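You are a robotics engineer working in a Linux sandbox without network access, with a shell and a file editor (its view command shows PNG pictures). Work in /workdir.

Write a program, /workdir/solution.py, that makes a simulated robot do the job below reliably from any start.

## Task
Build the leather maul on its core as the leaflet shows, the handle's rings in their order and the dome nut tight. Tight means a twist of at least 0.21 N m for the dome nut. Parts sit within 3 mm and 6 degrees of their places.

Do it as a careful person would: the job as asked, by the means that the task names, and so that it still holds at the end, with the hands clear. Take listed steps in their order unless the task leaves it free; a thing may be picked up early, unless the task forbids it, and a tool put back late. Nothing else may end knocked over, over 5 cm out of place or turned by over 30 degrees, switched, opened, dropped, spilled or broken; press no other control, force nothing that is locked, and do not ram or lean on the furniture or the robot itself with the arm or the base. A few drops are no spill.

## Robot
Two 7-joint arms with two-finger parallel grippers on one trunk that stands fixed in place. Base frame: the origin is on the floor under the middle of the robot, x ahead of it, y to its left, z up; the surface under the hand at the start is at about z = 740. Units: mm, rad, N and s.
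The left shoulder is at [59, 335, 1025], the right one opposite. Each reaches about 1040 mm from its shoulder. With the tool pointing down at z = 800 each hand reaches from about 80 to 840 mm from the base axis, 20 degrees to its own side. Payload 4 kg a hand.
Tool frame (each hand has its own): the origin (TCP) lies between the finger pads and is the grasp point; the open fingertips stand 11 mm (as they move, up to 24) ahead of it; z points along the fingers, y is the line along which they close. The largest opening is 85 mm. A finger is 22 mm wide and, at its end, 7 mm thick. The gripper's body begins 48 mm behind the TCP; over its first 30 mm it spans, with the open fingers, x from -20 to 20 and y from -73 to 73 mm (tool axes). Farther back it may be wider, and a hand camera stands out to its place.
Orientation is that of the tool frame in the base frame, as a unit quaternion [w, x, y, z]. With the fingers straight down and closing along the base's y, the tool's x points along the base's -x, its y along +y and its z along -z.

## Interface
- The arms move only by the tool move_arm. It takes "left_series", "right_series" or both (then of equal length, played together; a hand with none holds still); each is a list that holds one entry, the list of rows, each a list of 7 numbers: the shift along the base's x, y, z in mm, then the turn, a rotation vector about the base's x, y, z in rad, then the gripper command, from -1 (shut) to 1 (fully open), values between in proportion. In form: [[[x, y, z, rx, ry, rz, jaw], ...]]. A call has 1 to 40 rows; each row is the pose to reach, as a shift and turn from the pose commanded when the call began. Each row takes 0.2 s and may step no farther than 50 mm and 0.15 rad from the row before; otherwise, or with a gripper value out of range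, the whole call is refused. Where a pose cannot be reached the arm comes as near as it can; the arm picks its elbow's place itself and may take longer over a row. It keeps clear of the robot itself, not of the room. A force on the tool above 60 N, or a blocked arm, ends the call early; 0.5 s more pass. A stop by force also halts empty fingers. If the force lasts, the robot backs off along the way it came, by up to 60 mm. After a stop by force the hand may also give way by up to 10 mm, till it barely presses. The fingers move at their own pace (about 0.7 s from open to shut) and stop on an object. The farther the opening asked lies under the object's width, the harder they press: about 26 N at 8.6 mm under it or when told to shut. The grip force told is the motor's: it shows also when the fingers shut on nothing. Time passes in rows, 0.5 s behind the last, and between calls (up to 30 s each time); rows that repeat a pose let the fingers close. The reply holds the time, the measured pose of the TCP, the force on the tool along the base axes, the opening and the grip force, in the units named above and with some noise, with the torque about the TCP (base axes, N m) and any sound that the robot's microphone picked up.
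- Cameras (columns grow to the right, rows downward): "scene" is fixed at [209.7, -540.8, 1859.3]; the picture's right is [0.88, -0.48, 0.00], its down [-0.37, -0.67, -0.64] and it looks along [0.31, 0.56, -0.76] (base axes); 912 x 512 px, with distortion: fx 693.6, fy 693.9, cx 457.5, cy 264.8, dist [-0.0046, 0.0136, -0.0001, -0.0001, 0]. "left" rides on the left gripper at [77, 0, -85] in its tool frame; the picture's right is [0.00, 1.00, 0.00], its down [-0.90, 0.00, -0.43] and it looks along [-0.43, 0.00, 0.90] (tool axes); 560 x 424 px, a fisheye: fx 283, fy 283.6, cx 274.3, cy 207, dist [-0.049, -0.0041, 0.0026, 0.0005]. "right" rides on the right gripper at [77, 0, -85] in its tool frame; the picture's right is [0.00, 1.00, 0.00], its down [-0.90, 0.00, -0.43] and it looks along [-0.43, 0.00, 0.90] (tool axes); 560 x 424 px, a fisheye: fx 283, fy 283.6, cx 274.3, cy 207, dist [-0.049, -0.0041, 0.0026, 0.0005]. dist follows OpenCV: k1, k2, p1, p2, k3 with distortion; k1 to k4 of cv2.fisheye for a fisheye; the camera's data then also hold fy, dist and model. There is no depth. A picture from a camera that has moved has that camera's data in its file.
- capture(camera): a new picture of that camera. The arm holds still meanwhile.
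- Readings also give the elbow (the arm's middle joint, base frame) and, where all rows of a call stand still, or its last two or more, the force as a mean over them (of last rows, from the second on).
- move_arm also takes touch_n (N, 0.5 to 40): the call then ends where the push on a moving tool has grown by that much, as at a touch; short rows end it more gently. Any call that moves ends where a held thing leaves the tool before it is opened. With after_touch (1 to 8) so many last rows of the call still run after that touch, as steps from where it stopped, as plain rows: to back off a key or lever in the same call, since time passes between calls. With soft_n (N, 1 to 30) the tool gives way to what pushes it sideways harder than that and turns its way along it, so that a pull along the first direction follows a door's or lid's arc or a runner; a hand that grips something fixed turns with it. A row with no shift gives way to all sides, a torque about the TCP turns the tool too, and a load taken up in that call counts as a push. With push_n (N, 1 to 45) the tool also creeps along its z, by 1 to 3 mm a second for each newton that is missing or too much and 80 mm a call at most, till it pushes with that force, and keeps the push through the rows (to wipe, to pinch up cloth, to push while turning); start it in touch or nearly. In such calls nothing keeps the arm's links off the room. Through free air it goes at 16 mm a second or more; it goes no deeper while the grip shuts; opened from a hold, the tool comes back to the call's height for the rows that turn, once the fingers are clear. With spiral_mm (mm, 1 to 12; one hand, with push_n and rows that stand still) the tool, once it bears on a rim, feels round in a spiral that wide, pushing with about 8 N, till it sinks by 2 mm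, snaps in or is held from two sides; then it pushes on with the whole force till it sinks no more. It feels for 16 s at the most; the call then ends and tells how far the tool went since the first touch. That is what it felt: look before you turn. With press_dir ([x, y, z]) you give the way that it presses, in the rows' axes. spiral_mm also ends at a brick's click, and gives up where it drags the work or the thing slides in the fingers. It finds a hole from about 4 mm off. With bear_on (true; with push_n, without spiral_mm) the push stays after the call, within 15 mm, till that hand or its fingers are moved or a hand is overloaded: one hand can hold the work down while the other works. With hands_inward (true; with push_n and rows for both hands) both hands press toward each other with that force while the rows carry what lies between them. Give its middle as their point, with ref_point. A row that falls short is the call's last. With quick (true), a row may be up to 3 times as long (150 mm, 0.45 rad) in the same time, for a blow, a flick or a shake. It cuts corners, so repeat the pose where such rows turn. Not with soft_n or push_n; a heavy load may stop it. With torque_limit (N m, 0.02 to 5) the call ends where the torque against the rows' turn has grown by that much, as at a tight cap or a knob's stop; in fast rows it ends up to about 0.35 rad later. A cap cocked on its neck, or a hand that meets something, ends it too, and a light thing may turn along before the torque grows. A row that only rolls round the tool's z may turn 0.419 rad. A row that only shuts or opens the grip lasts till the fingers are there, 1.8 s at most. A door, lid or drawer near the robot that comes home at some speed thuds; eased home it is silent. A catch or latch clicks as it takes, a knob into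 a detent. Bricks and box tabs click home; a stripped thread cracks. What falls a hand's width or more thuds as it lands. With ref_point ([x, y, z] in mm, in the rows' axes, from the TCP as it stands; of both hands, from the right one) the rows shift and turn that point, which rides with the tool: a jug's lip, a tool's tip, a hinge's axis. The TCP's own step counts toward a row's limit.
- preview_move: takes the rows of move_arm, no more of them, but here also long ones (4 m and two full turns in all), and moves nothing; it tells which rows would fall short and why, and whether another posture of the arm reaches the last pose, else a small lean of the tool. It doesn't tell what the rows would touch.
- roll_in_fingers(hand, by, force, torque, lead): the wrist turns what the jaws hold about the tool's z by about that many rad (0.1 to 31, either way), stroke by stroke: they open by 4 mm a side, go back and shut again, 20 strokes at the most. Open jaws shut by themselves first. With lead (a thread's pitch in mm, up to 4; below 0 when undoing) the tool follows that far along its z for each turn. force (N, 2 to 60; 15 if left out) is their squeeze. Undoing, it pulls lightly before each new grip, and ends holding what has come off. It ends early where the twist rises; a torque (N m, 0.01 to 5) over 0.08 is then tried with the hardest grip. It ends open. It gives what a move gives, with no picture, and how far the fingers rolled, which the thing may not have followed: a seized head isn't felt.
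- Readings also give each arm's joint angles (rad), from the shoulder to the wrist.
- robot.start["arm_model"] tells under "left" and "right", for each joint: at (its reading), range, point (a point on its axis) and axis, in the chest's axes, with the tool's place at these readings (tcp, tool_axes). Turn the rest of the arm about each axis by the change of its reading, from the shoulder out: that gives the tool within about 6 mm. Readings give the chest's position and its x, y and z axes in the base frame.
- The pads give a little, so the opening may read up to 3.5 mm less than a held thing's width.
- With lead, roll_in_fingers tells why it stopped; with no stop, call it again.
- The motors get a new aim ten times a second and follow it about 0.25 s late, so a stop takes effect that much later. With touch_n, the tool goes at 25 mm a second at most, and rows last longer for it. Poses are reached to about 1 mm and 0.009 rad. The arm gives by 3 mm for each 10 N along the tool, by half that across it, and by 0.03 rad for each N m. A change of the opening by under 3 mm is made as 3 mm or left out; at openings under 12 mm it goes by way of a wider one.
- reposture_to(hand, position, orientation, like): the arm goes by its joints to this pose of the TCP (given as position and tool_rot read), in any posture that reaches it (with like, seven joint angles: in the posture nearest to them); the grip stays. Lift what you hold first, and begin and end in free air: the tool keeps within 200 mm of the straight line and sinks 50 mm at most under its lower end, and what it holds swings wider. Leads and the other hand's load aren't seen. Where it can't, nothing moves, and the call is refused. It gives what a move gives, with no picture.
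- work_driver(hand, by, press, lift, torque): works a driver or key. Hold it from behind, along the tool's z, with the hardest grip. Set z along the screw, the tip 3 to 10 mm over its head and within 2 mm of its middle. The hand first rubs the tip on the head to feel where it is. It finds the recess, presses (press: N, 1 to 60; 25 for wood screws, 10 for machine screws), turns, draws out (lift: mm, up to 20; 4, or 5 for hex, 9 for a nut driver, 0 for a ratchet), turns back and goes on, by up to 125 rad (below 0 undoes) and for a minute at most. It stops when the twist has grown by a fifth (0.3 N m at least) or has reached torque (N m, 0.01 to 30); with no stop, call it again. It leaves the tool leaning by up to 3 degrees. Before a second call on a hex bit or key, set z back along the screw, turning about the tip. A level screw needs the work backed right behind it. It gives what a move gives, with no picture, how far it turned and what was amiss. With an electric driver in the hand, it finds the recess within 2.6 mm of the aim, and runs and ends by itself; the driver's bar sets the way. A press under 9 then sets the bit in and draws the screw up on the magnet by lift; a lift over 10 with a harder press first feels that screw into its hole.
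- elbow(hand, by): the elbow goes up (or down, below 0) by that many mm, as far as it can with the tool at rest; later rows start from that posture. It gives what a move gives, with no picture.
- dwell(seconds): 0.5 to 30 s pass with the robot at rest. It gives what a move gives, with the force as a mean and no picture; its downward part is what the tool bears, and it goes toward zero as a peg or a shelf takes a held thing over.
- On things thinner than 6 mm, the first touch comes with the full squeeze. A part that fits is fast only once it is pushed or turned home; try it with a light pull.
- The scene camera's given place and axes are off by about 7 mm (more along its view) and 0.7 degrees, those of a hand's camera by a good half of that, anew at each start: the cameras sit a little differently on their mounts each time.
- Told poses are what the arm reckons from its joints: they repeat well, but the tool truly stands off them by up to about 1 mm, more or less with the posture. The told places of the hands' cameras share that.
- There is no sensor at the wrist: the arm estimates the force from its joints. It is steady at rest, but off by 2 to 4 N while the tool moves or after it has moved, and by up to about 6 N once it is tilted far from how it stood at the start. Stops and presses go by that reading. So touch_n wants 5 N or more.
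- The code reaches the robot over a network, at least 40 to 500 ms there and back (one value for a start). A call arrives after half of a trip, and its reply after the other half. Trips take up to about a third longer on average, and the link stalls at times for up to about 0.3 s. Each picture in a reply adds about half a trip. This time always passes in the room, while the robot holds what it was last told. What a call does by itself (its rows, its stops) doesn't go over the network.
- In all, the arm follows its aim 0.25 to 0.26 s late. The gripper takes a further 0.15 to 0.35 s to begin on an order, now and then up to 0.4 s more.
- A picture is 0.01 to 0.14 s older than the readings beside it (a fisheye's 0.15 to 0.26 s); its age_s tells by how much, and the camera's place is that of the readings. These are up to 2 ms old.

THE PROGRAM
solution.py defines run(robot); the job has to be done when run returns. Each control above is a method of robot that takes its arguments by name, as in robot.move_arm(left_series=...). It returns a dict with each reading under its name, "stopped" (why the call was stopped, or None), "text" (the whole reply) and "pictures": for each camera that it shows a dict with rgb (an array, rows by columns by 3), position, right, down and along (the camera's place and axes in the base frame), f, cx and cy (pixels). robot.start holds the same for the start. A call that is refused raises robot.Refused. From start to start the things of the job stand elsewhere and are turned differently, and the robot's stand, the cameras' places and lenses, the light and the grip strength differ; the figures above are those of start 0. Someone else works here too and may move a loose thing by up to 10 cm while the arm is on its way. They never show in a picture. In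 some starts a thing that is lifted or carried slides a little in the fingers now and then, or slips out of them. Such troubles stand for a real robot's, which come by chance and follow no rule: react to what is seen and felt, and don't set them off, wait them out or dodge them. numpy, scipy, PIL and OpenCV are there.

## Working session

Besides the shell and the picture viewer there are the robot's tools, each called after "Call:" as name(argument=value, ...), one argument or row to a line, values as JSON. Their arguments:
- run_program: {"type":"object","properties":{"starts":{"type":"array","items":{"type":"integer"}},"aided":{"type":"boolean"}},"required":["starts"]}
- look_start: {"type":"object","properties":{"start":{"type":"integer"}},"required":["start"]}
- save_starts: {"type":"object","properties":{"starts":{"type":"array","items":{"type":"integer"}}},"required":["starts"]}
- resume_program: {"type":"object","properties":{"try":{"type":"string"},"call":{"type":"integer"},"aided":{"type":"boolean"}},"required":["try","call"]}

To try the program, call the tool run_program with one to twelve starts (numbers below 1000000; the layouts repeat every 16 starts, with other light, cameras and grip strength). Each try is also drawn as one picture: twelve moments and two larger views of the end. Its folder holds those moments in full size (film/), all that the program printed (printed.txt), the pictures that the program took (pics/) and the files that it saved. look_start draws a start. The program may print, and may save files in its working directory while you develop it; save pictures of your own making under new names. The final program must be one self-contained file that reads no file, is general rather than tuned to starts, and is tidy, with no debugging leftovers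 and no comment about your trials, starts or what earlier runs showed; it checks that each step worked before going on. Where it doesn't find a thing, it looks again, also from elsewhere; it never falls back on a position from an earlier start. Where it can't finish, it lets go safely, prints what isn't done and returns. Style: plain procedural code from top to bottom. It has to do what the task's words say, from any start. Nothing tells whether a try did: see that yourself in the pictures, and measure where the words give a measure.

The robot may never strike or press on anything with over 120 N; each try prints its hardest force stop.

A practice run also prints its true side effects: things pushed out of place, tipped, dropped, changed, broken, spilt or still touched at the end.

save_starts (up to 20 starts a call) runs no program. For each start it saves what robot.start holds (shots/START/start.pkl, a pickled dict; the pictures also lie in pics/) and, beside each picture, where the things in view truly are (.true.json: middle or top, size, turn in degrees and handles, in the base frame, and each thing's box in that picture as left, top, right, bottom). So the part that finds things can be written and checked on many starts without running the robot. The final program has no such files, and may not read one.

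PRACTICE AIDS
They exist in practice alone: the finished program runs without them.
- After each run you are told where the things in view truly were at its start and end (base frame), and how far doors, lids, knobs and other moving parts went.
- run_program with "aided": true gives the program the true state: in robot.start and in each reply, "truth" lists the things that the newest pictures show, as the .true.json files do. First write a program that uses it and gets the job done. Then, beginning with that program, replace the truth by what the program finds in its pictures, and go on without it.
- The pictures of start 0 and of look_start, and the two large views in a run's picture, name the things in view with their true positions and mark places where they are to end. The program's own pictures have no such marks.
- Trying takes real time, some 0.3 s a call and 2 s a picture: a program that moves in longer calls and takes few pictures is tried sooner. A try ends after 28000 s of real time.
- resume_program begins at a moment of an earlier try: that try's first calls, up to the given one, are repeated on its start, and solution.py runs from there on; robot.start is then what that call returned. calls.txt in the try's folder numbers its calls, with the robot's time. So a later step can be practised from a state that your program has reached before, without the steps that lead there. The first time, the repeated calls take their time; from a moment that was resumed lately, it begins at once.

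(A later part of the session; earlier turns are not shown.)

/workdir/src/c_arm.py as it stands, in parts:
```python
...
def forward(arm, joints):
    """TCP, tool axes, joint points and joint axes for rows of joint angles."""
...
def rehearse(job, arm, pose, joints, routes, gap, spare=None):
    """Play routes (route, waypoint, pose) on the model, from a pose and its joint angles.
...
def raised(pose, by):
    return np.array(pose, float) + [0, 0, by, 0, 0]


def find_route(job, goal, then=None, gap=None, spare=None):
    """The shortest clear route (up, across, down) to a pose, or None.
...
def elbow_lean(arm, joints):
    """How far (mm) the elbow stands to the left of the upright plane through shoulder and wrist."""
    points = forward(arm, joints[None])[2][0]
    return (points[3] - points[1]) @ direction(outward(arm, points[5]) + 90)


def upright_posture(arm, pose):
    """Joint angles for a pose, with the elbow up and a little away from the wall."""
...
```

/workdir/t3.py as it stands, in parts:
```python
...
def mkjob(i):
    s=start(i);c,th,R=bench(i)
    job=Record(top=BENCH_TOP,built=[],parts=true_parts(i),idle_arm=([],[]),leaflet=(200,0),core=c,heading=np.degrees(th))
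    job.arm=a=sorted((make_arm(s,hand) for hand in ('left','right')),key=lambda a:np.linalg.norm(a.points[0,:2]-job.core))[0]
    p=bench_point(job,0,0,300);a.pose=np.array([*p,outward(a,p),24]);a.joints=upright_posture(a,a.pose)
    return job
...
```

Call:
run_program(
  starts=[7,4,11,2],
  aided=true,
)

```text
start 7: the program ran to its end; ended at 125 s after 74 calls; force stops 0; side effects: none; picture: runs/010_start7/film.png
truly, at the start (base frame, mm): nylon maul head middle [836.0, 184.0, 772.0], turned -142.0 degrees; brass guard middle [587.0, 284.0, 744.0], turned -79.0 degrees; black leather ring middle [477.0, 72.0, 746.0], turned -172.0 degrees; red leather ring middle [741.0, 144.0, 746.0], turned -125.0 degrees; beige leather ring middle [704.0, 327.0, 746.0], turned 153.0 degrees; brown leather ring middle [545.0, 95.0, 746.0], turned -92.0 degrees; brown leather ring middle [700.0, 391.0, 746.0], turned 109.0 degrees; beige leather ring middle [773.0, 298.0, 746.0], turned -7.0 degrees; red leather ring middle [492.0, 248.0, 746.0], turned -117.0 degrees; black leather ring middle [533.0, 167.0, 746.0], turned 28.0 degrees; steel pommel middle [538.0, 0.0, 746.0], turned -166.0 degrees; dome nut middle [694.0, 78.0, 751.0], turned 62.0 degrees; brass k type middle [538.0, -70.0, 751.0], turned -90.0 degrees; brass i type middle [538.0, -125.0, 751.0], turned -90.0 degrees
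truly, at the end (base frame, mm): nylon maul head middle [836.0, 184.0, 772.0], turned -142.0 degrees; brass guard middle [587.0, 284.0, 744.0], turned -79.0 degrees; black leather ring middle [477.0, 72.0, 746.0], turned -172.0 degrees; red leather ring middle [741.0, 144.0, 746.0], turned -125.0 degrees; beige leather ring middle [704.0, 327.0, 746.0], turned 153.0 degrees; brown leather ring middle [545.0, 95.0, 746.0], turned -92.0 degrees; brown leather ring middle [700.0, 391.0, 746.0], turned 109.0 degrees; beige leather ring middle [773.0, 298.0, 746.0], turned -7.0 degrees; red leather ring middle [492.0, 248.0, 746.0], turned -117.0 degrees; black leather ring middle [533.0, 167.0, 746.0], turned 28.0 degrees; steel pommel middle [538.0, 0.0, 746.0], turned -166.0 degrees; dome nut middle [694.0, 78.0, 751.0], turned 62.0 degrees; brass w type middle [698.0, -70.0, 751.0], turned -90.0 degrees; brass r type middle [618.0, -70.0, 751.0], turned -90.0 degrees; brass k type middle [538.0, -70.0, 751.0], turned -90.0 degrees; brass i type middle [538.0, -125.0, 751.0], turned -90.0 degrees
.3  0.5  0.2] [ 0.31  0.16  0.36  1.84 -0.11  0.75  0.11] elbow -20
[ 539.    105.   1030.    -50.15   24.  ] True [-0.2  0.2  0.2] [ 0.34  0.3   0.04  1.64 -0.3   0.87  0.72] elbow -4
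[ 709.    105.   1020.    -19.11   24.  ] True [-0.1  0.7 -0.5] [ 0.46  0.65  0.26  1.12 -0.21  0.98  0.13] elbow -32
[ 709.    325.   1020.     24.57   24.  ] True [-0.4 -0.3  0. ] [ 0.41  0.62  0.57  1.23 -0.18  0.98 -0.35] elbow -73
[ 689.    215.   1005.     79.65    0.  ] True [-0.5 -0.1  0.2] [ 0.35  0.92  0.62  0.61 -0.48  1.7  -1.39] elbow -55
[ 689.    215.   1005.    -10.35    0.  ] True [ 0.4  0.9 -0.1] [ 0.29  0.89  0.39  0.62 -0.3   1.66  0.12] elbow -35
[ 689.    215.   1005.   -100.35    0.  ] True [0.5 0.5 0.1] [ 0.21  0.89  0.1   0.6  -0.08  1.66  1.6 ] elbow -8
[659.  185.  995.  -13.6  24. ] True [ 0.7  0.2 -0.7] [ 0.52  0.51  0.44  1.47 -0.32  0.8   0.24] elbow -56
[659.   245.   995.    -8.07  24.  ] True [-0.2  0.  -0.3] [ 0.43  0.49  0.46  1.51 -0.33  0.79  0.26] elbow -57
[689.   215.   995.   -10.35  24.  ] True [ 0.6  0.  -0.8] [ 0.44  0.57  0.44  1.38 -0.34  0.84  0.24] elbow -57
12
head [832.69 184.62 806.39 -10.65  24.  ] [ 0.01 -0.32 -0.49] [ 0.32  1.04  0.39  0.85 -0.43  0.89  0.2 ] elbow -49
guard [582.78 284.37 766.84  -4.98  24.  ] [ 0.72  0.63 -0.44] [ 0.19  0.59  0.16  2.   -0.57  0.17  0.54] elbow -25
black [472.79  74.6  768.42 -31.73  24.  ] [ 0.21  0.1  -0.32] [ 0.6   0.53  0.07  2.13 -0.51  0.07  0.5 ] elbow -11
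red [741.   144.   765.84 -65.27   0.  ] [ 0.5   0.5  -0.44] [ 0.29  1.22  0.16  0.47 -0.15  1.47  0.91] elbow -12
beige [699.89 324.65 767.96  29.74  24.  ] [ 0.01  0.05 -0.16] [ 0.42  0.84  0.52  1.52 -0.28  0.52 -0.43] elbow -91
brown [540.85  97.01 767.67 -25.84  24.  ] [-0.35 -0.01 -0.37] [ 0.47  0.59  0.04  1.97 -0.17  0.16  0.16] elbow -5
brown [695.81 392.91 767.67 -24.55  24.  ] [-0.01 -0.41 -0.27] [-0.29  0.8  -0.12  1.5  -0.34  0.53  0.92] elbow 22
beige [769.01 300.55 767.96 -32.56  24.  ] [ 0.39  0.15 -0.86] [-0.09  0.93 -0.04  1.2  -0.32  0.69  0.85] elbow 8
red [488.93 251.75 768.21 -50.73  24.  ] [-0.03  0.15 -1.11] [-0.27  0.54 -0.29  2.15 -0.7   0.28  1.59] elbow 47
black [528.32 168.61 768.42 -19.    24.  ] [-0.42 -0.31 -0.62] [ 0.35  0.54  0.03  2.1  -0.2   0.08  0.2 ] elbow -4
pommel [534.25   2.59 767.56 -34.61  24.  ] [ 0.05 -0.79 -0.76] [ 0.65  0.66  0.07  1.82 -0.16  0.25  0.14] elbow -12
nut [694.    78.   765.84 -21.67   0.  ] [ 0.1  -0.4  -1.04] [ 0.41  1.11  0.13  0.72 -0.13  1.32  0.05] elbow -14

start 4: the program crashed; ended at 96 s after 57 calls; force stops 0; side effects: none; picture: runs/010_start4/film.png
truly, at the start (base frame, mm): nylon maul head middle [478.0, 129.0, 772.0], turned -109.0 degrees; brass guard middle [698.0, 149.0, 744.0], turned 12.0 degrees; black leather ring middle [589.0, -47.0, 746.0], turned -12.0 degrees; red leather ring middle [692.0, 305.0, 746.0], turned -128.0 degrees; beige leather ring middle [696.0, -55.0, 746.0], turned -131.0 degrees; brown leather ring middle [588.0, 324.0, 746.0], turned -111.0 degrees; brown leather ring middle [429.0, -56.0, 746.0], turned -132.0 degrees; beige leather ring middle [371.0, 197.0, 746.0], turned -126.0 degrees; red leather ring middle [564.0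, 37.0, 746.0], turned -4.0 degrees; black leather ring middle [450.0, 285.0, 746.0], turned 63.0 degrees; steel pommel middle [710.0, 71.0, 746.0], turned -110.0 degrees; dome nut middle [442.0, 15.0, 751.0], turned 59.0 degrees; brass k type middle [438.0, -120.0, 751.0], turned -90.0 degrees; brass i type middle [438.0, -175.0, 751.0], turned -90.0 degrees; brass r type middle [518.0, -120.0, 751.0], turned -90.0 degrees
truly, at the end (base frame, mm): nylon maul head middle [478.0, 129.0, 772.0], turned -109.0 degrees; brass guard middle [698.0, 149.0, 744.0], turned 12.0 degrees; black leather ring middle [589.0, -47.0, 746.0], turned -12.0 degrees; red leather ring middle [692.0, 305.0, 746.0], turned -128.0 degrees; beige leather ring middle [696.0, -55.0, 746.0], turned -131.0 degrees; brown leather ring middle [588.0, 324.0, 746.0], turned -111.0 degrees; brown leather ring middle [429.0, -56.0, 746.0], turned -132.0 degrees; beige leather ring middle [371.0, 197.0, 746.0], turned -126.0 degrees; red leather ring middle [564.0, 37.0, 746.0], turned -4.0 degrees; black leather ring middle [450.0, 285.0, 746.0], turned 63.0 degrees; steel pommel middle [710.0, 71.0, 746.0], turned -110.0 degrees; dome nut middle [442.0, 15.0, 751.0], turned 59.0 degrees; brass k type middle [438.0, -120.0, 751.0], turned -90.0 degrees; brass r type middle [518.0, -120.0, 751.0], turned -90.0 degrees; brass i type middle [438.0, -175.0, 751.0], turned -90.0 degrees; brass w type middle [598.0, -120.0, 751.0], turned -90.0 degrees
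0.04] elbow 13
[ 440.    55.  1030.   -60.9   24. ] True [-0.2 -0.7 -0.5] [ 0.65  0.17  0.21  1.82 -0.38  0.84  0.83] elbow -12
[ 610.     55.   1020.    -26.57   24.  ] True [ 0.9 -0.3  0. ] [ 0.74  0.49  0.45  1.42 -0.33  0.87  0.25] elbow -55
[ 610.    275.   1020.     19.29   24.  ] True [-0.4  0.7 -0.1] [ 0.77  0.43  0.81  1.61 -0.21  0.83 -0.29] elbow -92
[ 590.   165.  1005.    72.7    0. ] True [-0.1 -0.2 -0.2] [ 0.72  0.72  0.9   1.14 -0.55  1.51 -1.2 ] elbow -113
[ 590.   165.  1005.   -17.3    0. ] True [-0.4 -0.1  0.7] [ 0.57  0.65  0.55  1.13 -0.33  1.44  0.23] elbow -68
[ 590.   165.  1005.  -107.3    0. ] True [ 0.5 -0.2  0.5] [ 0.39  0.63  0.19  1.11 -0.11  1.42  1.65] elbow -23
[560.   135.   995.   -21.31  24.  ] True [-0.4  0.1 -0.9] [ 0.75  0.34  0.51  1.75 -0.3   0.7   0.27] elbow -52
[560.   195.   995.   -15.11  24.  ] True [ 0.4 -0.9  0.5] [ 0.72  0.3   0.59  1.81 -0.31  0.68  0.28] elbow -55
[590.  165.  995.  -17.3  24. ] True [ 0.2 -0.8 -0.2] [ 0.69  0.39  0.55  1.68 -0.35  0.73  0.29] elbow -61
12
head [474.96 130.46 806.39 -25.69  24.  ] [ 0.24  0.64 -0.29] [ 0.61  0.4   0.21  2.17 -0.49  0.18  0.48] elbow -26
guard [695.05 152.04 766.84 -45.84  24.  ] [0. 0. 0.] [ 0.28  0.84  0.22  1.43 -0.71  0.66  1.17] elbow -38
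black [584.97 -44.13 768.42 -35.48  24.  ] [-0.27 -0.27 -1.02] [ 0.83  0.78  0.36  1.58 -0.61  0.45  0.5 ] elbow -63
red [687.15 305.19 768.21  -2.26  24.  ] [0. 0. 0.] [ 0.17  0.74  0.2   1.65 -0.38  0.36  0.32] elbow -35
beige [691.95 -52.55 767.96 -31.19  24.  ] [ 0.25  1.05 -0.06] [ 0.63  0.95  0.19  1.16 -0.26  0.63  0.16] elbow -30
brown [583.39 324.05 767.67  -0.65  24.  ] [-0.69 -0.15  0.23] [ 0.1   0.58  0.13  2.01 -0.5   0.15  0.48] elbow -21
brown [425.82 -52.67 767.67 -46.3   24.  ] [-0.32  0.27 -0.37] [ 0.87  0.59  0.08  1.99 -0.28  0.15  0.27] elbow -13
Traceback (most recent call last):
  File "solution.py", line 542, in run
    travel(job,r[1]);snap(job,'hover '+part.kind)
    ~~~~~~^^^^^^^^^^
  File "solution.py", line 391, in travel
    raise Trouble(f"the arm did not get through ({stopped or 'out of reach'})")
<run_path>.Trouble: the arm did not get through (stopped in row 3 (left hand): the arm was blocked (upper arm on something outside); the commanded pose is now the measured one)

start 11: the program ran to its end; ended at 175 s after 89 calls; force stops 0; side effects: none; picture: runs/010_start11/film.png
truly, at the start (base frame, mm): nylon maul head middle [482.0, 557.0, 772.0], turned -93.0 degrees; brass guard middle [618.0, 152.0, 744.0], turned 142.0 degrees; black leather ring middle [653.0, 261.0, 746.0], turned 76.0 degrees; red leather ring middle [652.0, 418.0, 746.0], turned -150.0 degrees; beige leather ring middle [335.0, 144.0, 746.0], turned -35.0 degrees; brown leather ring middle [501.0, 430.0, 746.0], turned -38.0 degrees; brown leather ring middle [486.0, 114.0, 746.0], turned -94.0 degrees; beige leather ring middle [580.0, 252.0, 746.0], turned 172.0 degrees; red leather ring middle [429.0, 253.0, 746.0], turned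 11.0 degrees; black leather ring middle [620.0, 310.0, 746.0], turned 132.0 degrees; steel pommel middle [410.0, 358.0, 746.0], turned -47.0 degrees; dome nut middle [494.0, 172.0, 751.0], turned 51.0 degrees; brass k type middle [388.0, 30.0, 751.0], turned -90.0 degrees; brass i type middle [388.0, -25.0, 751.0], turned -90.0 degrees; brass r type middle [468.0, 30.0, 751.0], turned -90.0 degrees; brass w type middle [548.0, 30.0, 751.0], turned -90.0 degrees
truly, at the end (base frame, mm): nylon maul head middle [482.0, 557.0, 772.0], turned -93.0 degrees; brass guard middle [618.0, 152.0, 744.0], turned 142.0 degrees; black leather ring middle [653.0, 261.0, 746.0], turned 76.0 degrees; red leather ring middle [652.0, 418.0, 746.0], turned -150.0 degrees; beige leather ring middle [335.0, 144.0, 746.0], turned -35.0 degrees; brown leather ring middle [501.0, 430.0, 746.0], turned -38.0 degrees; brown leather ring middle [486.0, 114.0, 746.0], turned -94.0 degrees; beige leather ring middle [580.0, 252.0, 746.0], turned 172.0 degrees; red leather ring middle [429.0, 253.0, 746.0], turned 11.0 degrees; black leather ring middle [620.0, 310.0, 746.0], turned 132.0 degrees; steel pommel middle [410.0, 358.0, 746.0], turned -47.0 degrees; dome nut middle [494.0, 172.0, 751.0], turned 51.0 degrees; brass r type middle [468.0, 30.0, 751.0], turned -90.0 degrees; brass w type middle [548.0, 30.0, 751.0], turned -90.0 degrees; brass k type middle [388.0, 30.0, 751.0], turned -90.0 degrees; brass i type middle [388.0, -25.0, 751.0], turned -90.0 degrees
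truly, parts that move: order box right front ear turns from 90 (shut) to 0 (open) degrees: -0 at the start, -0 to -0 on the way, -0 at the end
 0.2  0.2] [ 0.79 -0.3   0.84  2.16  0.44  0.81 -0.47] elbow 108
[ 392.    215.   1030.    -44.09   24.  ] True [0.1 0.  0.2] [ 1.51 -0.36  1.07  2.13  0.24  0.8   0.23] elbow 143
[ 562.    215.   1020.    -12.89   24.  ] True [ 0.3 -0.4 -0.4] [ 2.59 -0.36  2.17  1.77  0.47  0.78 -0.37] elbow 92
[ 562.    435.   1020.     36.83   24.  ] True [-0.3  0.7  0.1] [ 2.54 -0.31  2.52  1.73  0.55  0.86 -0.89] elbow 53
[ 542.    325.   1005.     89.42    0.  ] True [-0.1  0.  -0.1] [ 2.67 -0.52  2.43  1.44  0.34  1.31 -1.81] elbow 86
[ 542.    325.   1005.     -0.58    0.  ] True [-0.1  0.2 -0.3] [ 2.49 -0.65  2.04  1.45  0.58  1.4  -0.45] elbow 146
[ 542.    325.   1005.    -90.58    0.  ] True [-0.3  0.3 -0.5] [ 2.42 -0.87  1.65  1.44  0.86  1.59  0.89] elbow 207
[512.   295.   995.    -4.41  24.  ] True [-0.4  0.1  0. ] [ 2.13 -0.32  1.84  2.01  0.58  0.69 -0.51] elbow 109
[512.   355.   995.     3.18  24.  ] True [-0.3  0.2  0.1] [ 1.99 -0.32  1.84  2.01  0.57  0.68 -0.5 ] elbow 107
[542.   325.   995.    -0.58  24.  ] True [ 0.2  0.1 -0.5] [ 2.19 -0.39  1.94  1.93  0.65  0.73 -0.55] elbow 122
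12
head [478.8  555.94 806.39  18.29  24.  ] [-0.4  -0.04 -0.49] [ 1.98 -0.53  2.41  2.13  0.95  0.29 -0.62] elbow 108
guard [613.96 153.29 766.84 -17.68  24.  ] [ 0.34  0.51 -0.44] [ 0.4   0.67  0.15  1.81 -0.36  0.27  0.33] elbow -25
black [648.06 260.71 768.42   3.37  24.  ] [0.54 0.69 0.08] [ 0.39  0.7   0.36  1.77 -0.45  0.32  0.18] elbow -62
red [647.2  417.29 768.21   8.47  24.  ] [-0.8  -0.29 -0.81] [ 0.02  0.69  0.27  1.77 -0.55  0.33  0.49] elbow -46
beige [331.71 140.6  767.96  45.94  24.  ] [-0.21 -0.2  -0.56] [ 1.39  0.54  0.55  2.21  0.29  0.53 -1.97] elbow -85
brown [496.6  431.36 767.67 -17.21  24.  ] [-0.8  -0.06 -0.57] [-0.62  0.53 -0.27  2.17 -0.78  0.19  1.46] elbow 43
brown [483.48 117.86 767.67 -56.88  24.  ] [ 0.12  1.04 -0.07] [ 0.18  0.55 -0.14  2.08 -0.79  0.27  1.44] elbow 24
beige [580.94 247.36 767.96 101.48  24.  ] [-0.14 -0.16 -0.26] [ 0.76  1.01  0.83  1.31 -0.31  1.21 -1.81] elbow -138
red [425.77 249.38 768.21  48.23  24.  ] [-0.27  0.02 -0.21] [ 1.12  0.59  0.79  2.23 -0.02  0.35 -1.28] elbow -127
black [620.   310.   766.07  -2.03   0.  ] [ 0.2   0.9  -0.47] [ 0.25  0.82  0.4   1.4  -0.35  0.99  0.27] elbow -66
pommel [408.85 362.41 767.56 -75.41  24.  ] [-0.55  0.29 -0.16] [-0.58  0.53 -0.16  2.15 -0.59  0.64  2.27] elbow 25
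nut [494.   172.   765.84 -59.99   0.  ] [0.   0.5  0.56] [ 0.47  0.63  0.19  1.77 -0.16  0.76  0.85] elbow -31

start 2: the program ran to its end; ended at 155 s after 78 calls; force stops 0; side effects: none; picture: runs/010_start2/film.png
truly, at the start (base frame, mm): nylon maul head middle [682.0, 266.0, 772.0], turned -89.0 degrees; brass guard middle [431.0, 115.0, 744.0], turned 25.0 degrees; black leather ring middle [725.0, 94.0, 746.0], turned -56.0 degrees; red leather ring middle [464.0, 429.0, 746.0], turned -82.0 degrees; beige leather ring middle [626.0, 34.0, 746.0], turned -52.0 degrees; brown leather ring middle [431.0, 34.0, 746.0], turned -157.0 degrees; brown leather ring middle [489.0, 339.0, 746.0], turned -96.0 degrees; beige leather ring middle [457.0, 191.0, 746.0], turned 24.0 degrees; red leather ring middle [398.0, 180.0, 746.0], turned 158.0 degrees; black leather ring middle [540.0, 125.0, 746.0], turned -137.0 degrees; steel pommel middle [663.0, 121.0, 746.0], turned -154.0 degrees; dome nut middle [656.0, 190.0, 751.0], turned -37.0 degrees; brass k type middle [438.0, -70.0, 751.0], turned -90.0 degrees
truly, at the end (base frame, mm): nylon maul head middle [682.0, 266.0, 772.0], turned -89.0 degrees; brass guard middle [431.0, 115.0, 744.0], turned 25.0 degrees; black leather ring middle [725.0, 94.0, 746.0], turned -56.0 degrees; red leather ring middle [464.0, 429.0, 746.0], turned -82.0 degrees; beige leather ring middle [626.0, 34.0, 746.0], turned -52.0 degrees; brown leather ring middle [431.0, 34.0, 746.0], turned -157.0 degrees; brown leather ring middle [489.0, 339.0, 746.0], turned -96.0 degrees; beige leather ring middle [457.0, 191.0, 746.0], turned 24.0 degrees; red leather ring middle [398.0, 180.0, 746.0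], turned 158.0 degrees; black leather ring middle [540.0, 125.0, 746.0], turned -137.0 degrees; steel pommel middle [663.0, 121.0, 746.0], turned -154.0 degrees; dome nut middle [656.0, 190.0, 751.0], turned -37.0 degrees; maul leaflet middle [930.0, 243.0, 873.0], turned -103.0 degrees; brass w type middle [598.0, -70.0, 751.0], turned -90.0 degrees; brass r type middle [518.0, -70.0, 751.0], turned -90.0 degrees; brass k type middle [438.0, -70.0, 751.0], turned -90.0 degrees
 1.53  0.1 ] -30.59716842635065
[ 438.    323.   1030.     -1.06   24.  ] True [ 0.4 -0.9 -0.4] [ 0.54 -0.1   0.48  2.09  0.09  0.72 -0.09] elbow 21
[ 438.    103.   1030.    -55.99   24.  ] True [0.8 0.  0. ] [ 0.71  0.1   0.37  1.9  -0.38  0.83  0.85] elbow -14
[ 608.   103.  1020.   -22.5   24. ] True [ 0.8 -0.3 -0.5] [ 0.76  0.45  0.56  1.51 -0.37  0.84  0.3 ] elbow -66
[ 608.    323.   1020.     24.27   24.  ] True [-0.1  0.1  0.2] [ 0.77  0.46  0.95  1.62 -0.29  0.85 -0.22] elbow -110
[ 588.   213.  1005.    77.5    0. ] True [0.2 0.  0.3] [ 0.71  0.73  1.03  1.2  -0.6   1.52 -1.14] elbow -132
[ 588.   213.  1005.   -12.5    0. ] True [ 0.7 -0.3  0.8] [ 0.55  0.63  0.64  1.19 -0.36  1.43  0.27] elbow -81
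[ 588.   213.  1005.  -102.5    0. ] True [ 0.9 -0.1 -0.2] [ 0.37  0.59  0.29  1.19 -0.16  1.38  1.69] elbow -36
[558.   183.   995.   -16.45  24.  ] True [-0.1 -0.2  0.5] [ 0.75  0.3   0.61  1.81 -0.34  0.68  0.31] elbow -57
[558.   243.   995.    -9.91  24.  ] True [ 0.2  0.2 -0.1] [ 0.71  0.28  0.69  1.85 -0.35  0.66  0.33] elbow -61
[588.  213.  995.  -12.5  24. ] True [ 0.2 -0.6 -0.4] [ 0.69  0.36  0.64  1.74 -0.39  0.71  0.35] elbow -68
12
head [678.65 266.35 806.39  -5.88  24.  ] [-0.15  0.05 -0.39] [ 0.39  0.69  0.47  1.64 -0.64  0.52  0.53] elbow -77
guard [429.56 118.99 766.84 -70.1   24.  ] [-0.36  0.41  0.26] [ 0.09  0.52 -0.25  2.18 -0.81  0.28  1.7 ] elbow 40
black [720.05  93.96 768.42   0.46  24.  ] [0. 0. 0.] [ 0.59  0.9   0.36  1.3  -0.2   0.59 -0.29] elbow -59
red [461.86 424.65 768.21  63.77  24.  ] [-0.36 -0.15 -0.11] [ 0.58  0.6   0.73  2.19 -0.04  0.29 -1.05] elbow -119
beige [621.8   36.2  767.96 -27.61  24.  ] [-0.4   0.   -0.26] [ 0.56  0.75  0.13  1.62 -0.25  0.37  0.21] elbow -22
brown [427.4   36.87 767.67 -38.59  24.  ] [-0.4   0.43 -0.17] [ 0.68  0.51  0.01  2.18 -0.23  0.04  0.23] elbow -1
brown [485.41 341.89 767.67 -38.8   24.  ] [-0.51 -0.89  0.13] [-0.19  0.5   0.11  2.2  -1.13  0.43  2.  ] elbow -16
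beige [452.57 189.33 767.96  20.7   24.  ] [ 0.03 -1.13 -0.16] [ 0.94  0.52  0.46  2.23 -2.59 -0.21  1.69] elbow -70
red [394.63 176.51 768.21  46.06  24.  ] [0.47 0.39 0.49] [ 1.44  0.68  0.95  2.18 -0.26  0.48 -1.2 ] elbow -162
black [538.56 129.73 768.42 -73.13  24.  ] [-0.16  0.27 -0.32] [ 0.06  0.66 -0.17  1.82 -0.54  0.53  1.54] elbow 30
pommel [658.74 119.37 767.56  20.88  24.  ] [-0.84 -0.17 -0.36] [ 0.79  0.86  0.54  1.48 -0.16  0.59 -0.73] elbow -94
none namespace(kind='nut', place=array([656., 190., 751.]))
```

```bash
cd /workdir && tail -8 runs/010_start4/calls.txt | cut -c1-600; head -5 runs/010_start11/printed.txt; head -8 runs/010_start11/calls.txt | cut -c1-500; ls runs/010_start4 runs/010_start4/film
```

```text
50 83.5 s capture
51 85.0 s move_arm
52 88.1 s move_arm
53 89.3 s move_arm
54 89.4 s capture
55 91.4 s move_arm
56 94.2 s move_arm
57 96.2 s move_arm
parked [ 229.93 -624.56 1150.     69.39    0.  ] [ 229.9 -624.8 1150.6] [ 0.1   0.1   1.31  1.49 -0.1   1.63  2.41]
unwound [ 402.    324.9  1110.1    -0.57   -0.12] [ 0.95  0.08  1.03  1.61 -0.07  1.5   0.1 ] -29.27465739238533
[ 392.    435.   1030.     17.57   24.  ] True [-0.2  0.2  0.2] [ 0.79 -0.3   0.84  2.16  0.44  0.81 -0.47] elbow 108
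[ 392.    215.   1030.    -44.09   24.  ] True [0.1 0.  0.2] [ 1.51 -0.36  1.07  2.13  0.24  0.8   0.23] elbow 143
[ 562.    215.   1020.    -12.89   24.  ] True [ 0.3 -0.4 -0.4] [ 2.59 -0.36  2.17  1.77  0.47  0.78 -0.37] elbow 92
1 4.9 s move_arm
2 9.8 s reposture_to
3 17.7 s reposture_to
4 19.8 s move_arm
5 20.1 s capture
6 23.2 s move_arm
7 23.5 s capture
8 26.1 s move_arm
runs/010_start4:
calls.txt
film
film.png
pics
printed.txt
solution.py

runs/010_start4/film:
00_0s.png
01_7s.png
02_22s.png
03_27s.png
04_40s.png
05_47s.png
06_59s.png
07_64s.png
08_76s.png
09_83s.png
10_96s.png
11_96s.png
```

View /workdir/runs/010_start4/film.png

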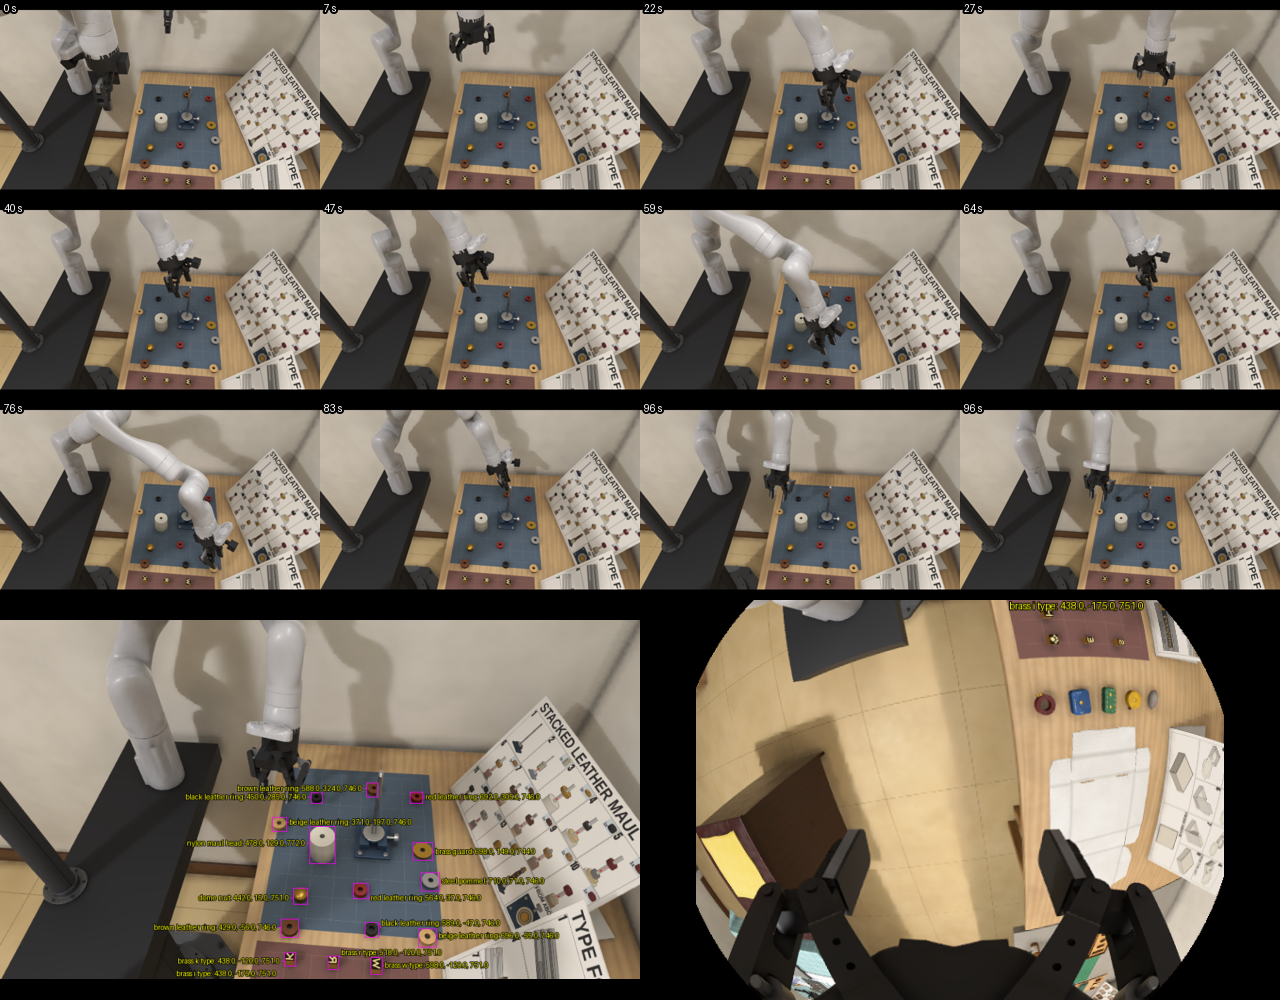

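```bash
cd /workdir && cat > t5.py <<'E'
from t3 import *
for i in (7,11,2):
    D=pickle.load(open(f'runs/010_start{i}/log.pkl','rb'));L=D['log']
    job=mkjob(i);job.core=D['core'];job.heading=D['heading'];a=job.arm
    parts=job.parts
    for e0,e1 in zip(L,L[1:]):
        if e1['tag']!='survey' and abs(elbow_lean(a,e0['joints'])+30)>30 and e0['tag']!='survey':
            p=L[9]['pose'];a.pose=raised(p,30);a.joints=upright_posture(a,a.pose)
        else: a.pose=e0['pose'];a.joints=e0['joints']
        job.parts=[] if e1['tag']=='survey' else parts
        r=find_route(job,e1['pose'],gap=e1['gap'])
        if r is None: print('none');continue
        ro,ma,j=rehearse(job,a,a.pose,a.joints,r[None],85)
        print(i,e1['tag'],j[0],e1['joints'],'elbow err',np.linalg.norm(forward(a,j)[2][0,3]-forward(a,e1['joints'][None])[2][0,3]).round(),ro.round())
E
python t5.py; tail -22 runs/010_start4/printed.txt | head -12
```

```text
7 survey [ 0.35  0.3   0.06  1.64 -0.32  0.87  0.74] [ 0.34  0.3   0.04  1.64 -0.3   0.87  0.72] elbow err 1.0 [122.]
7 survey [ 0.47  0.65  0.27  1.12 -0.22  0.98  0.14] [ 0.46  0.65  0.26  1.12 -0.21  0.98  0.13] elbow err 2.0 [73.]
7 survey [ 0.41  0.62  0.56  1.24 -0.17  0.98 -0.35] [ 0.41  0.62  0.57  1.23 -0.18  0.98 -0.35] elbow err 3.0 [42.]
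7 survey [ 0.36  0.91  0.64  0.63 -0.5   1.69 -1.38] [ 0.35  0.92  0.62  0.61 -0.48  1.7  -1.39] elbow err 3.0 [47.]
7 survey [ 0.28  0.89  0.37  0.62 -0.29  1.66  0.11] [ 0.29  0.89  0.39  0.62 -0.3   1.66  0.12] elbow err 3.0 [47.]
7 survey [ 0.22  0.88  0.13  0.61 -0.1   1.65  1.61] [ 0.21  0.89  0.1   0.6  -0.08  1.66  1.6 ] elbow err 4.0 [47.]
7 survey [ 0.48  0.5   0.39  1.47 -0.3   0.79  0.23] [ 0.52  0.51  0.44  1.47 -0.32  0.8   0.24] elbow err 8.0 [21.]
7 survey [ 0.44  0.49  0.46  1.52 -0.34  0.78  0.27] [ 0.43  0.49  0.46  1.51 -0.33  0.79  0.26] elbow err 1.0 [23.]
7 survey [ 0.44  0.56  0.44  1.39 -0.35  0.84  0.25] [ 0.44  0.57  0.44  1.38 -0.34  0.84  0.24] elbow err 2.0 [32.]
7 hover head [ 0.32  1.04  0.39  0.86 -0.43  0.88  0.21] [ 0.32  1.04  0.39  0.85 -0.43  0.89  0.2 ] elbow err 2.0 [36.]
7 hover guard [ 0.19  0.58  0.15  2.   -0.56  0.16  0.53] [ 0.19  0.59  0.16  2.   -0.57  0.17  0.54] elbow err 1.0 [36.]
7 hover black [ 0.61  0.53  0.08  2.13 -0.54  0.08  0.53] [ 0.6   0.53  0.07  2.13 -0.51  0.07  0.5 ] elbow err 1.0 [61.]
7 hover red [ 0.29  1.21  0.14  0.48 -0.14  1.45  0.91] [ 0.29  1.22  0.16  0.47 -0.15  1.47  0.91] elbow err 4.0 [10.]
7 hover beige [ 0.42  0.83  0.51  1.52 -0.25  0.52 -0.45] [ 0.42  0.84  0.52  1.52 -0.28  0.52 -0.43] elbow err 2.0 [17.]
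7 hover brown [ 0.48  0.59  0.05  1.97 -0.19  0.16  0.18] [ 0.47  0.59  0.04  1.97 -0.17  0.16  0.16] elbow err 4.0 [41.]
7 hover brown [-0.29  0.8  -0.11  1.51 -0.34  0.53  0.92] [-0.29  0.8  -0.12  1.5  -0.34  0.53  0.92] elbow err 2.0 [22.]
7 hover beige [-0.07  0.93 -0.01  1.2  -0.37  0.71  0.88] [-0.09  0.93 -0.04  1.2  -0.32  0.69  0.85] elbow err 6.0 [35.]
7 hover red [-0.32  0.55 -0.36  2.15 -0.6   0.26  1.49] [-0.27  0.54 -0.29  2.15 -0.7   0.28  1.59] elbow err 12.0 [42.]
7 hover black [ 0.36  0.54  0.04  2.09 -0.23  0.09  0.23] [ 0.35  0.54  0.03  2.1  -0.2   0.08  0.2 ] elbow err 1.0 [50.]
7 hover pommel [ 0.65  0.66  0.07  1.82 -0.17  0.25  0.16] [ 0.65  0.66  0.07  1.82 -0.16  0.25  0.14] elbow err 2.0 [54.]
7 hover nut [ 0.43  1.11  0.18  0.71 -0.17  1.33  0.07] [ 0.41  1.11  0.13  0.72 -0.13  1.32  0.05] elbow err 6.0 [54.]
11 survey [ 1.51 -0.36  1.07  2.13  0.23  0.8   0.24] [ 1.51 -0.36  1.07  2.13  0.24  0.8   0.23] elbow err 3.0 [83.]
11 survey [ 2.63 -0.34  2.24  1.77  0.43  0.77 -0.33] [ 2.59 -0.36  2.17  1.77  0.47  0.78 -0.37] elbow err 11.0 [71.]
11 survey [ 2.54 -0.31  2.52  1.73  0.55  0.87 -0.91] [ 2.54 -0.31  2.52  1.73  0.55  0.86 -0.89] elbow err 1.0 [40.]
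11 survey [ 2.79 -0.48  2.64  1.43  0.23  1.29 -1.72] [ 2.67 -0.52  2.43  1.44  0.34  1.31 -1.81] elbow err 30.0 [47.]
11 survey [ 2.48 -0.65  2.02  1.44  0.59  1.41 -0.46] [ 2.49 -0.65  2.04  1.45  0.58  1.4  -0.45] elbow err 3.0 [47.]
11 survey [ 2.42 -0.86  1.66  1.45  0.85  1.59  0.89] [ 2.42 -0.87  1.65  1.44  0.86  1.59  0.89] elbow err 3.0 [28.]
11 survey [ 2.13 -0.33  1.84  2.01  0.59  0.7  -0.53] [ 2.13 -0.32  1.84  2.01  0.58  0.69 -0.51] elbow err 2.0 [26.]
11 survey [ 2.   -0.31  1.86  2.01  0.57  0.69 -0.5 ] [ 1.99 -0.32  1.84  2.01  0.57  0.68 -0.5 ] elbow err 3.0 [26.]
11 survey [ 2.19 -0.39  1.94  1.93  0.64  0.73 -0.55] [ 2.19 -0.39  1.94  1.93  0.65  0.73 -0.55] elbow err 3.0 [27.]
11 hover head [ 1.97 -0.53  2.39  2.13  0.97  0.31 -0.64] [ 1.98 -0.53  2.41  2.13  0.95  0.29 -0.62] elbow err 3.0 [11.]
11 hover guard [ 0.42  0.67  0.17  1.81 -0.39  0.27  0.36] [ 0.4   0.67  0.15  1.81 -0.36  0.27  0.33] elbow err 4.0 [35.]
11 hover black [ 0.39  0.7   0.34  1.77 -0.42  0.32  0.15] [ 0.39  0.7   0.36  1.77 -0.45  0.32  0.18] elbow err 2.0 [32.]
11 hover red [ 0.03  0.69  0.28  1.77 -0.57  0.33  0.51] [ 0.02  0.69  0.27  1.77 -0.55  0.33  0.49] elbow err 2.0 [41.]
11 hover beige [ 1.37  0.53  0.51  2.22  0.32  0.54 -1.99] [ 1.39  0.54  0.55  2.21  0.29  0.53 -1.97] elbow err 7.0 [48.]
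11 hover brown [-0.31  0.51  0.14  2.17 -1.21  0.36  1.85] [-0.62  0.53 -0.27  2.17 -0.78  0.19  1.46] elbow err 63.0 [31.]
11 hover brown [ 0.19  0.55 -0.13  2.09 -0.84  0.27  1.48] [ 0.18  0.55 -0.14  2.08 -0.79  0.27  1.44] elbow err 3.0 [33.]
11 hover beige [ 0.75  1.    0.8   1.32 -0.28  1.2  -1.83] [ 0.76  1.01  0.83  1.31 -0.31  1.21 -1.81] elbow err 7.0 [25.]
11 hover red [ 0.98  0.54  0.58  2.23  0.35  0.36 -1.64] [ 1.12  0.59  0.79  2.23 -0.02  0.35 -1.28] elbow err 41.0 [52.]
11 hover black [ 0.26  0.83  0.41  1.39 -0.36  1.    0.26] [ 0.25  0.82  0.4   1.4  -0.35  0.99  0.27] elbow err 3.0 [12.]
11 hover pommel [-0.3   0.52  0.21  2.15 -0.8   0.75  2.47] [-0.58  0.53 -0.16  2.15 -0.59  0.64  2.27] elbow err 59.0 [44.]
11 hover nut [ 0.48  0.63  0.2   1.77 -0.17  0.76  0.85] [ 0.47  0.63  0.19  1.77 -0.16  0.76  0.85] elbow err 1.0 [28.]
2 survey [ 0.75  0.1   0.42  1.9  -0.39  0.84  0.85] [ 0.71  0.1   0.37  1.9  -0.38  0.83  0.85] elbow err 2.0 [88.]
2 survey [ 0.74  0.44  0.53  1.51 -0.35  0.84  0.27] [ 0.76  0.45  0.56  1.51 -0.37  0.84  0.3 ] elbow err 4.0 [74.]
2 survey [ 0.76  0.45  0.93  1.62 -0.27  0.85 -0.24] [ 0.77  0.46  0.95  1.62 -0.29  0.85 -0.22] elbow err 4.0 [43.]
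2 survey [ 0.71  0.73  1.03  1.21 -0.61  1.52 -1.13] [ 0.71  0.73  1.03  1.2  -0.6   1.52 -1.14] elbow err 2.0 [47.]
2 survey [ 0.56  0.63  0.66  1.2  -0.38  1.43  0.27] [ 0.55  0.63  0.64  1.19 -0.36  1.43  0.27] elbow err 3.0 [47.]
2 survey [ 0.36  0.59  0.28  1.19 -0.15  1.38  1.69] [ 0.37  0.59  0.29  1.19 -0.16  1.38  1.69] elbow err 2.0 [47.]
2 survey [ 0.76  0.31  0.62  1.81 -0.34  0.68  0.31] [ 0.75  0.3   0.61  1.81 -0.34  0.68  0.31] elbow err 2.0 [20.]
2 survey [ 0.69  0.28  0.66  1.85 -0.34  0.67  0.31] [ 0.71  0.28  0.69  1.85 -0.35  0.66  0.33] elbow err 3.0 [22.]
2 survey [ 0.69  0.37  0.65  1.74 -0.4   0.72  0.35] [ 0.69  0.36  0.64  1.74 -0.39  0.71  0.35] elbow err 0.0 [33.]
2 hover head [ 0.4   0.7   0.48  1.64 -0.66  0.52  0.54] [ 0.39  0.69  0.47  1.64 -0.64  0.52  0.53] elbow err 2.0 [23.]
2 hover guard [ 0.08  0.52 -0.25  2.18 -0.83  0.28  1.72] [ 0.09  0.52 -0.25  2.18 -0.81  0.28  1.7 ] elbow err 1.0 [38.]
2 hover black [ 0.61  0.91  0.37  1.3  -0.22  0.6  -0.28] [ 0.59  0.9   0.36  1.3  -0.2   0.59 -0.29] elbow err 4.0 [47.]
2 hover red [ 0.57  0.59  0.72  2.18 -0.04  0.29 -1.06] [ 0.58  0.6   0.73  2.19 -0.04  0.29 -1.05] elbow err 3.0 [43.]
2 hover beige [ 0.56  0.75  0.13  1.61 -0.25  0.37  0.21] [ 0.56  0.75  0.13  1.62 -0.25  0.37  0.21] elbow err 2.0 [34.]
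2 hover brown [ 0.68  0.51  0.02  2.17 -0.24  0.04  0.24] [ 0.68  0.51  0.01  2.18 -0.23  0.04  0.23] elbow err 1.0 [63.]
2 hover brown [-0.28  0.5  -0.    2.19 -1.06  0.39  1.94] [-0.19  0.5   0.11  2.2  -1.13  0.43  2.  ] elbow err 18.0 [44.]
2 hover beige [ 0.97  0.53  0.51  2.23 -2.72 -0.2   1.83] [ 0.94  0.52  0.46  2.23 -2.59 -0.21  1.69] elbow err 8.0 [44.]
2 hover red [ 1.27  0.58  0.68  2.18  0.14  0.45 -1.61] [ 1.44  0.68  0.95  2.18 -0.26  0.48 -1.2 ] elbow err 58.0 [49.]
2 hover black [ 0.07  0.66 -0.16  1.82 -0.55  0.53  1.55] [ 0.06  0.66 -0.17  1.82 -0.54  0.53  1.54] elbow err 1.0 [15.]
2 hover pommel [ 0.78  0.85  0.52  1.48 -0.13  0.59 -0.74] [ 0.79  0.86  0.54  1.48 -0.16  0.59 -0.73] elbow err 4.0 [31.]
[560.   135.   995.   -21.31  24.  ] True [-0.4  0.1 -0.9] [ 0.75  0.34  0.51  1.75 -0.3   0.7   0.27] elbow -52
[560.   195.   995.   -15.11  24.  ] True [ 0.4 -0.9  0.5] [ 0.72  0.3   0.59  1.81 -0.31  0.68  0.28] elbow -55
[590.  165.  995.  -17.3  24. ] True [ 0.2 -0.8 -0.2] [ 0.69  0.39  0.55  1.68 -0.35  0.73  0.29] elbow -61
12
head [474.96 130.46 806.39 -25.69  24.  ] [ 0.24  0.64 -0.29] [ 0.61  0.4   0.21  2.17 -0.49  0.18  0.48] elbow -26
guard [695.05 152.04 766.84 -45.84  24.  ] [0. 0. 0.] [ 0.28  0.84  0.22  1.43 -0.71  0.66  1.17] elbow -38
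black [584.97 -44.13 768.42 -35.48  24.  ] [-0.27 -0.27 -1.02] [ 0.83  0.78  0.36  1.58 -0.61  0.45  0.5 ] elbow -63
red [687.15 305.19 768.21  -2.26  24.  ] [0. 0. 0.] [ 0.17  0.74  0.2   1.65 -0.38  0.36  0.32] elbow -35
beige [691.95 -52.55 767.96 -31.19  24.  ] [ 0.25  1.05 -0.06] [ 0.63  0.95  0.19  1.16 -0.26  0.63  0.16] elbow -30
brown [583.39 324.05 767.67  -0.65  24.  ] [-0.69 -0.15  0.23] [ 0.1   0.58  0.13  2.01 -0.5   0.15  0.48] elbow -21
brown [425.82 -52.67 767.67 -46.3   24.  ] [-0.32  0.27 -0.37] [ 0.87  0.59  0.08  1.99 -0.28  0.15  0.27] elbow -13
Traceback (most recent call last):
```

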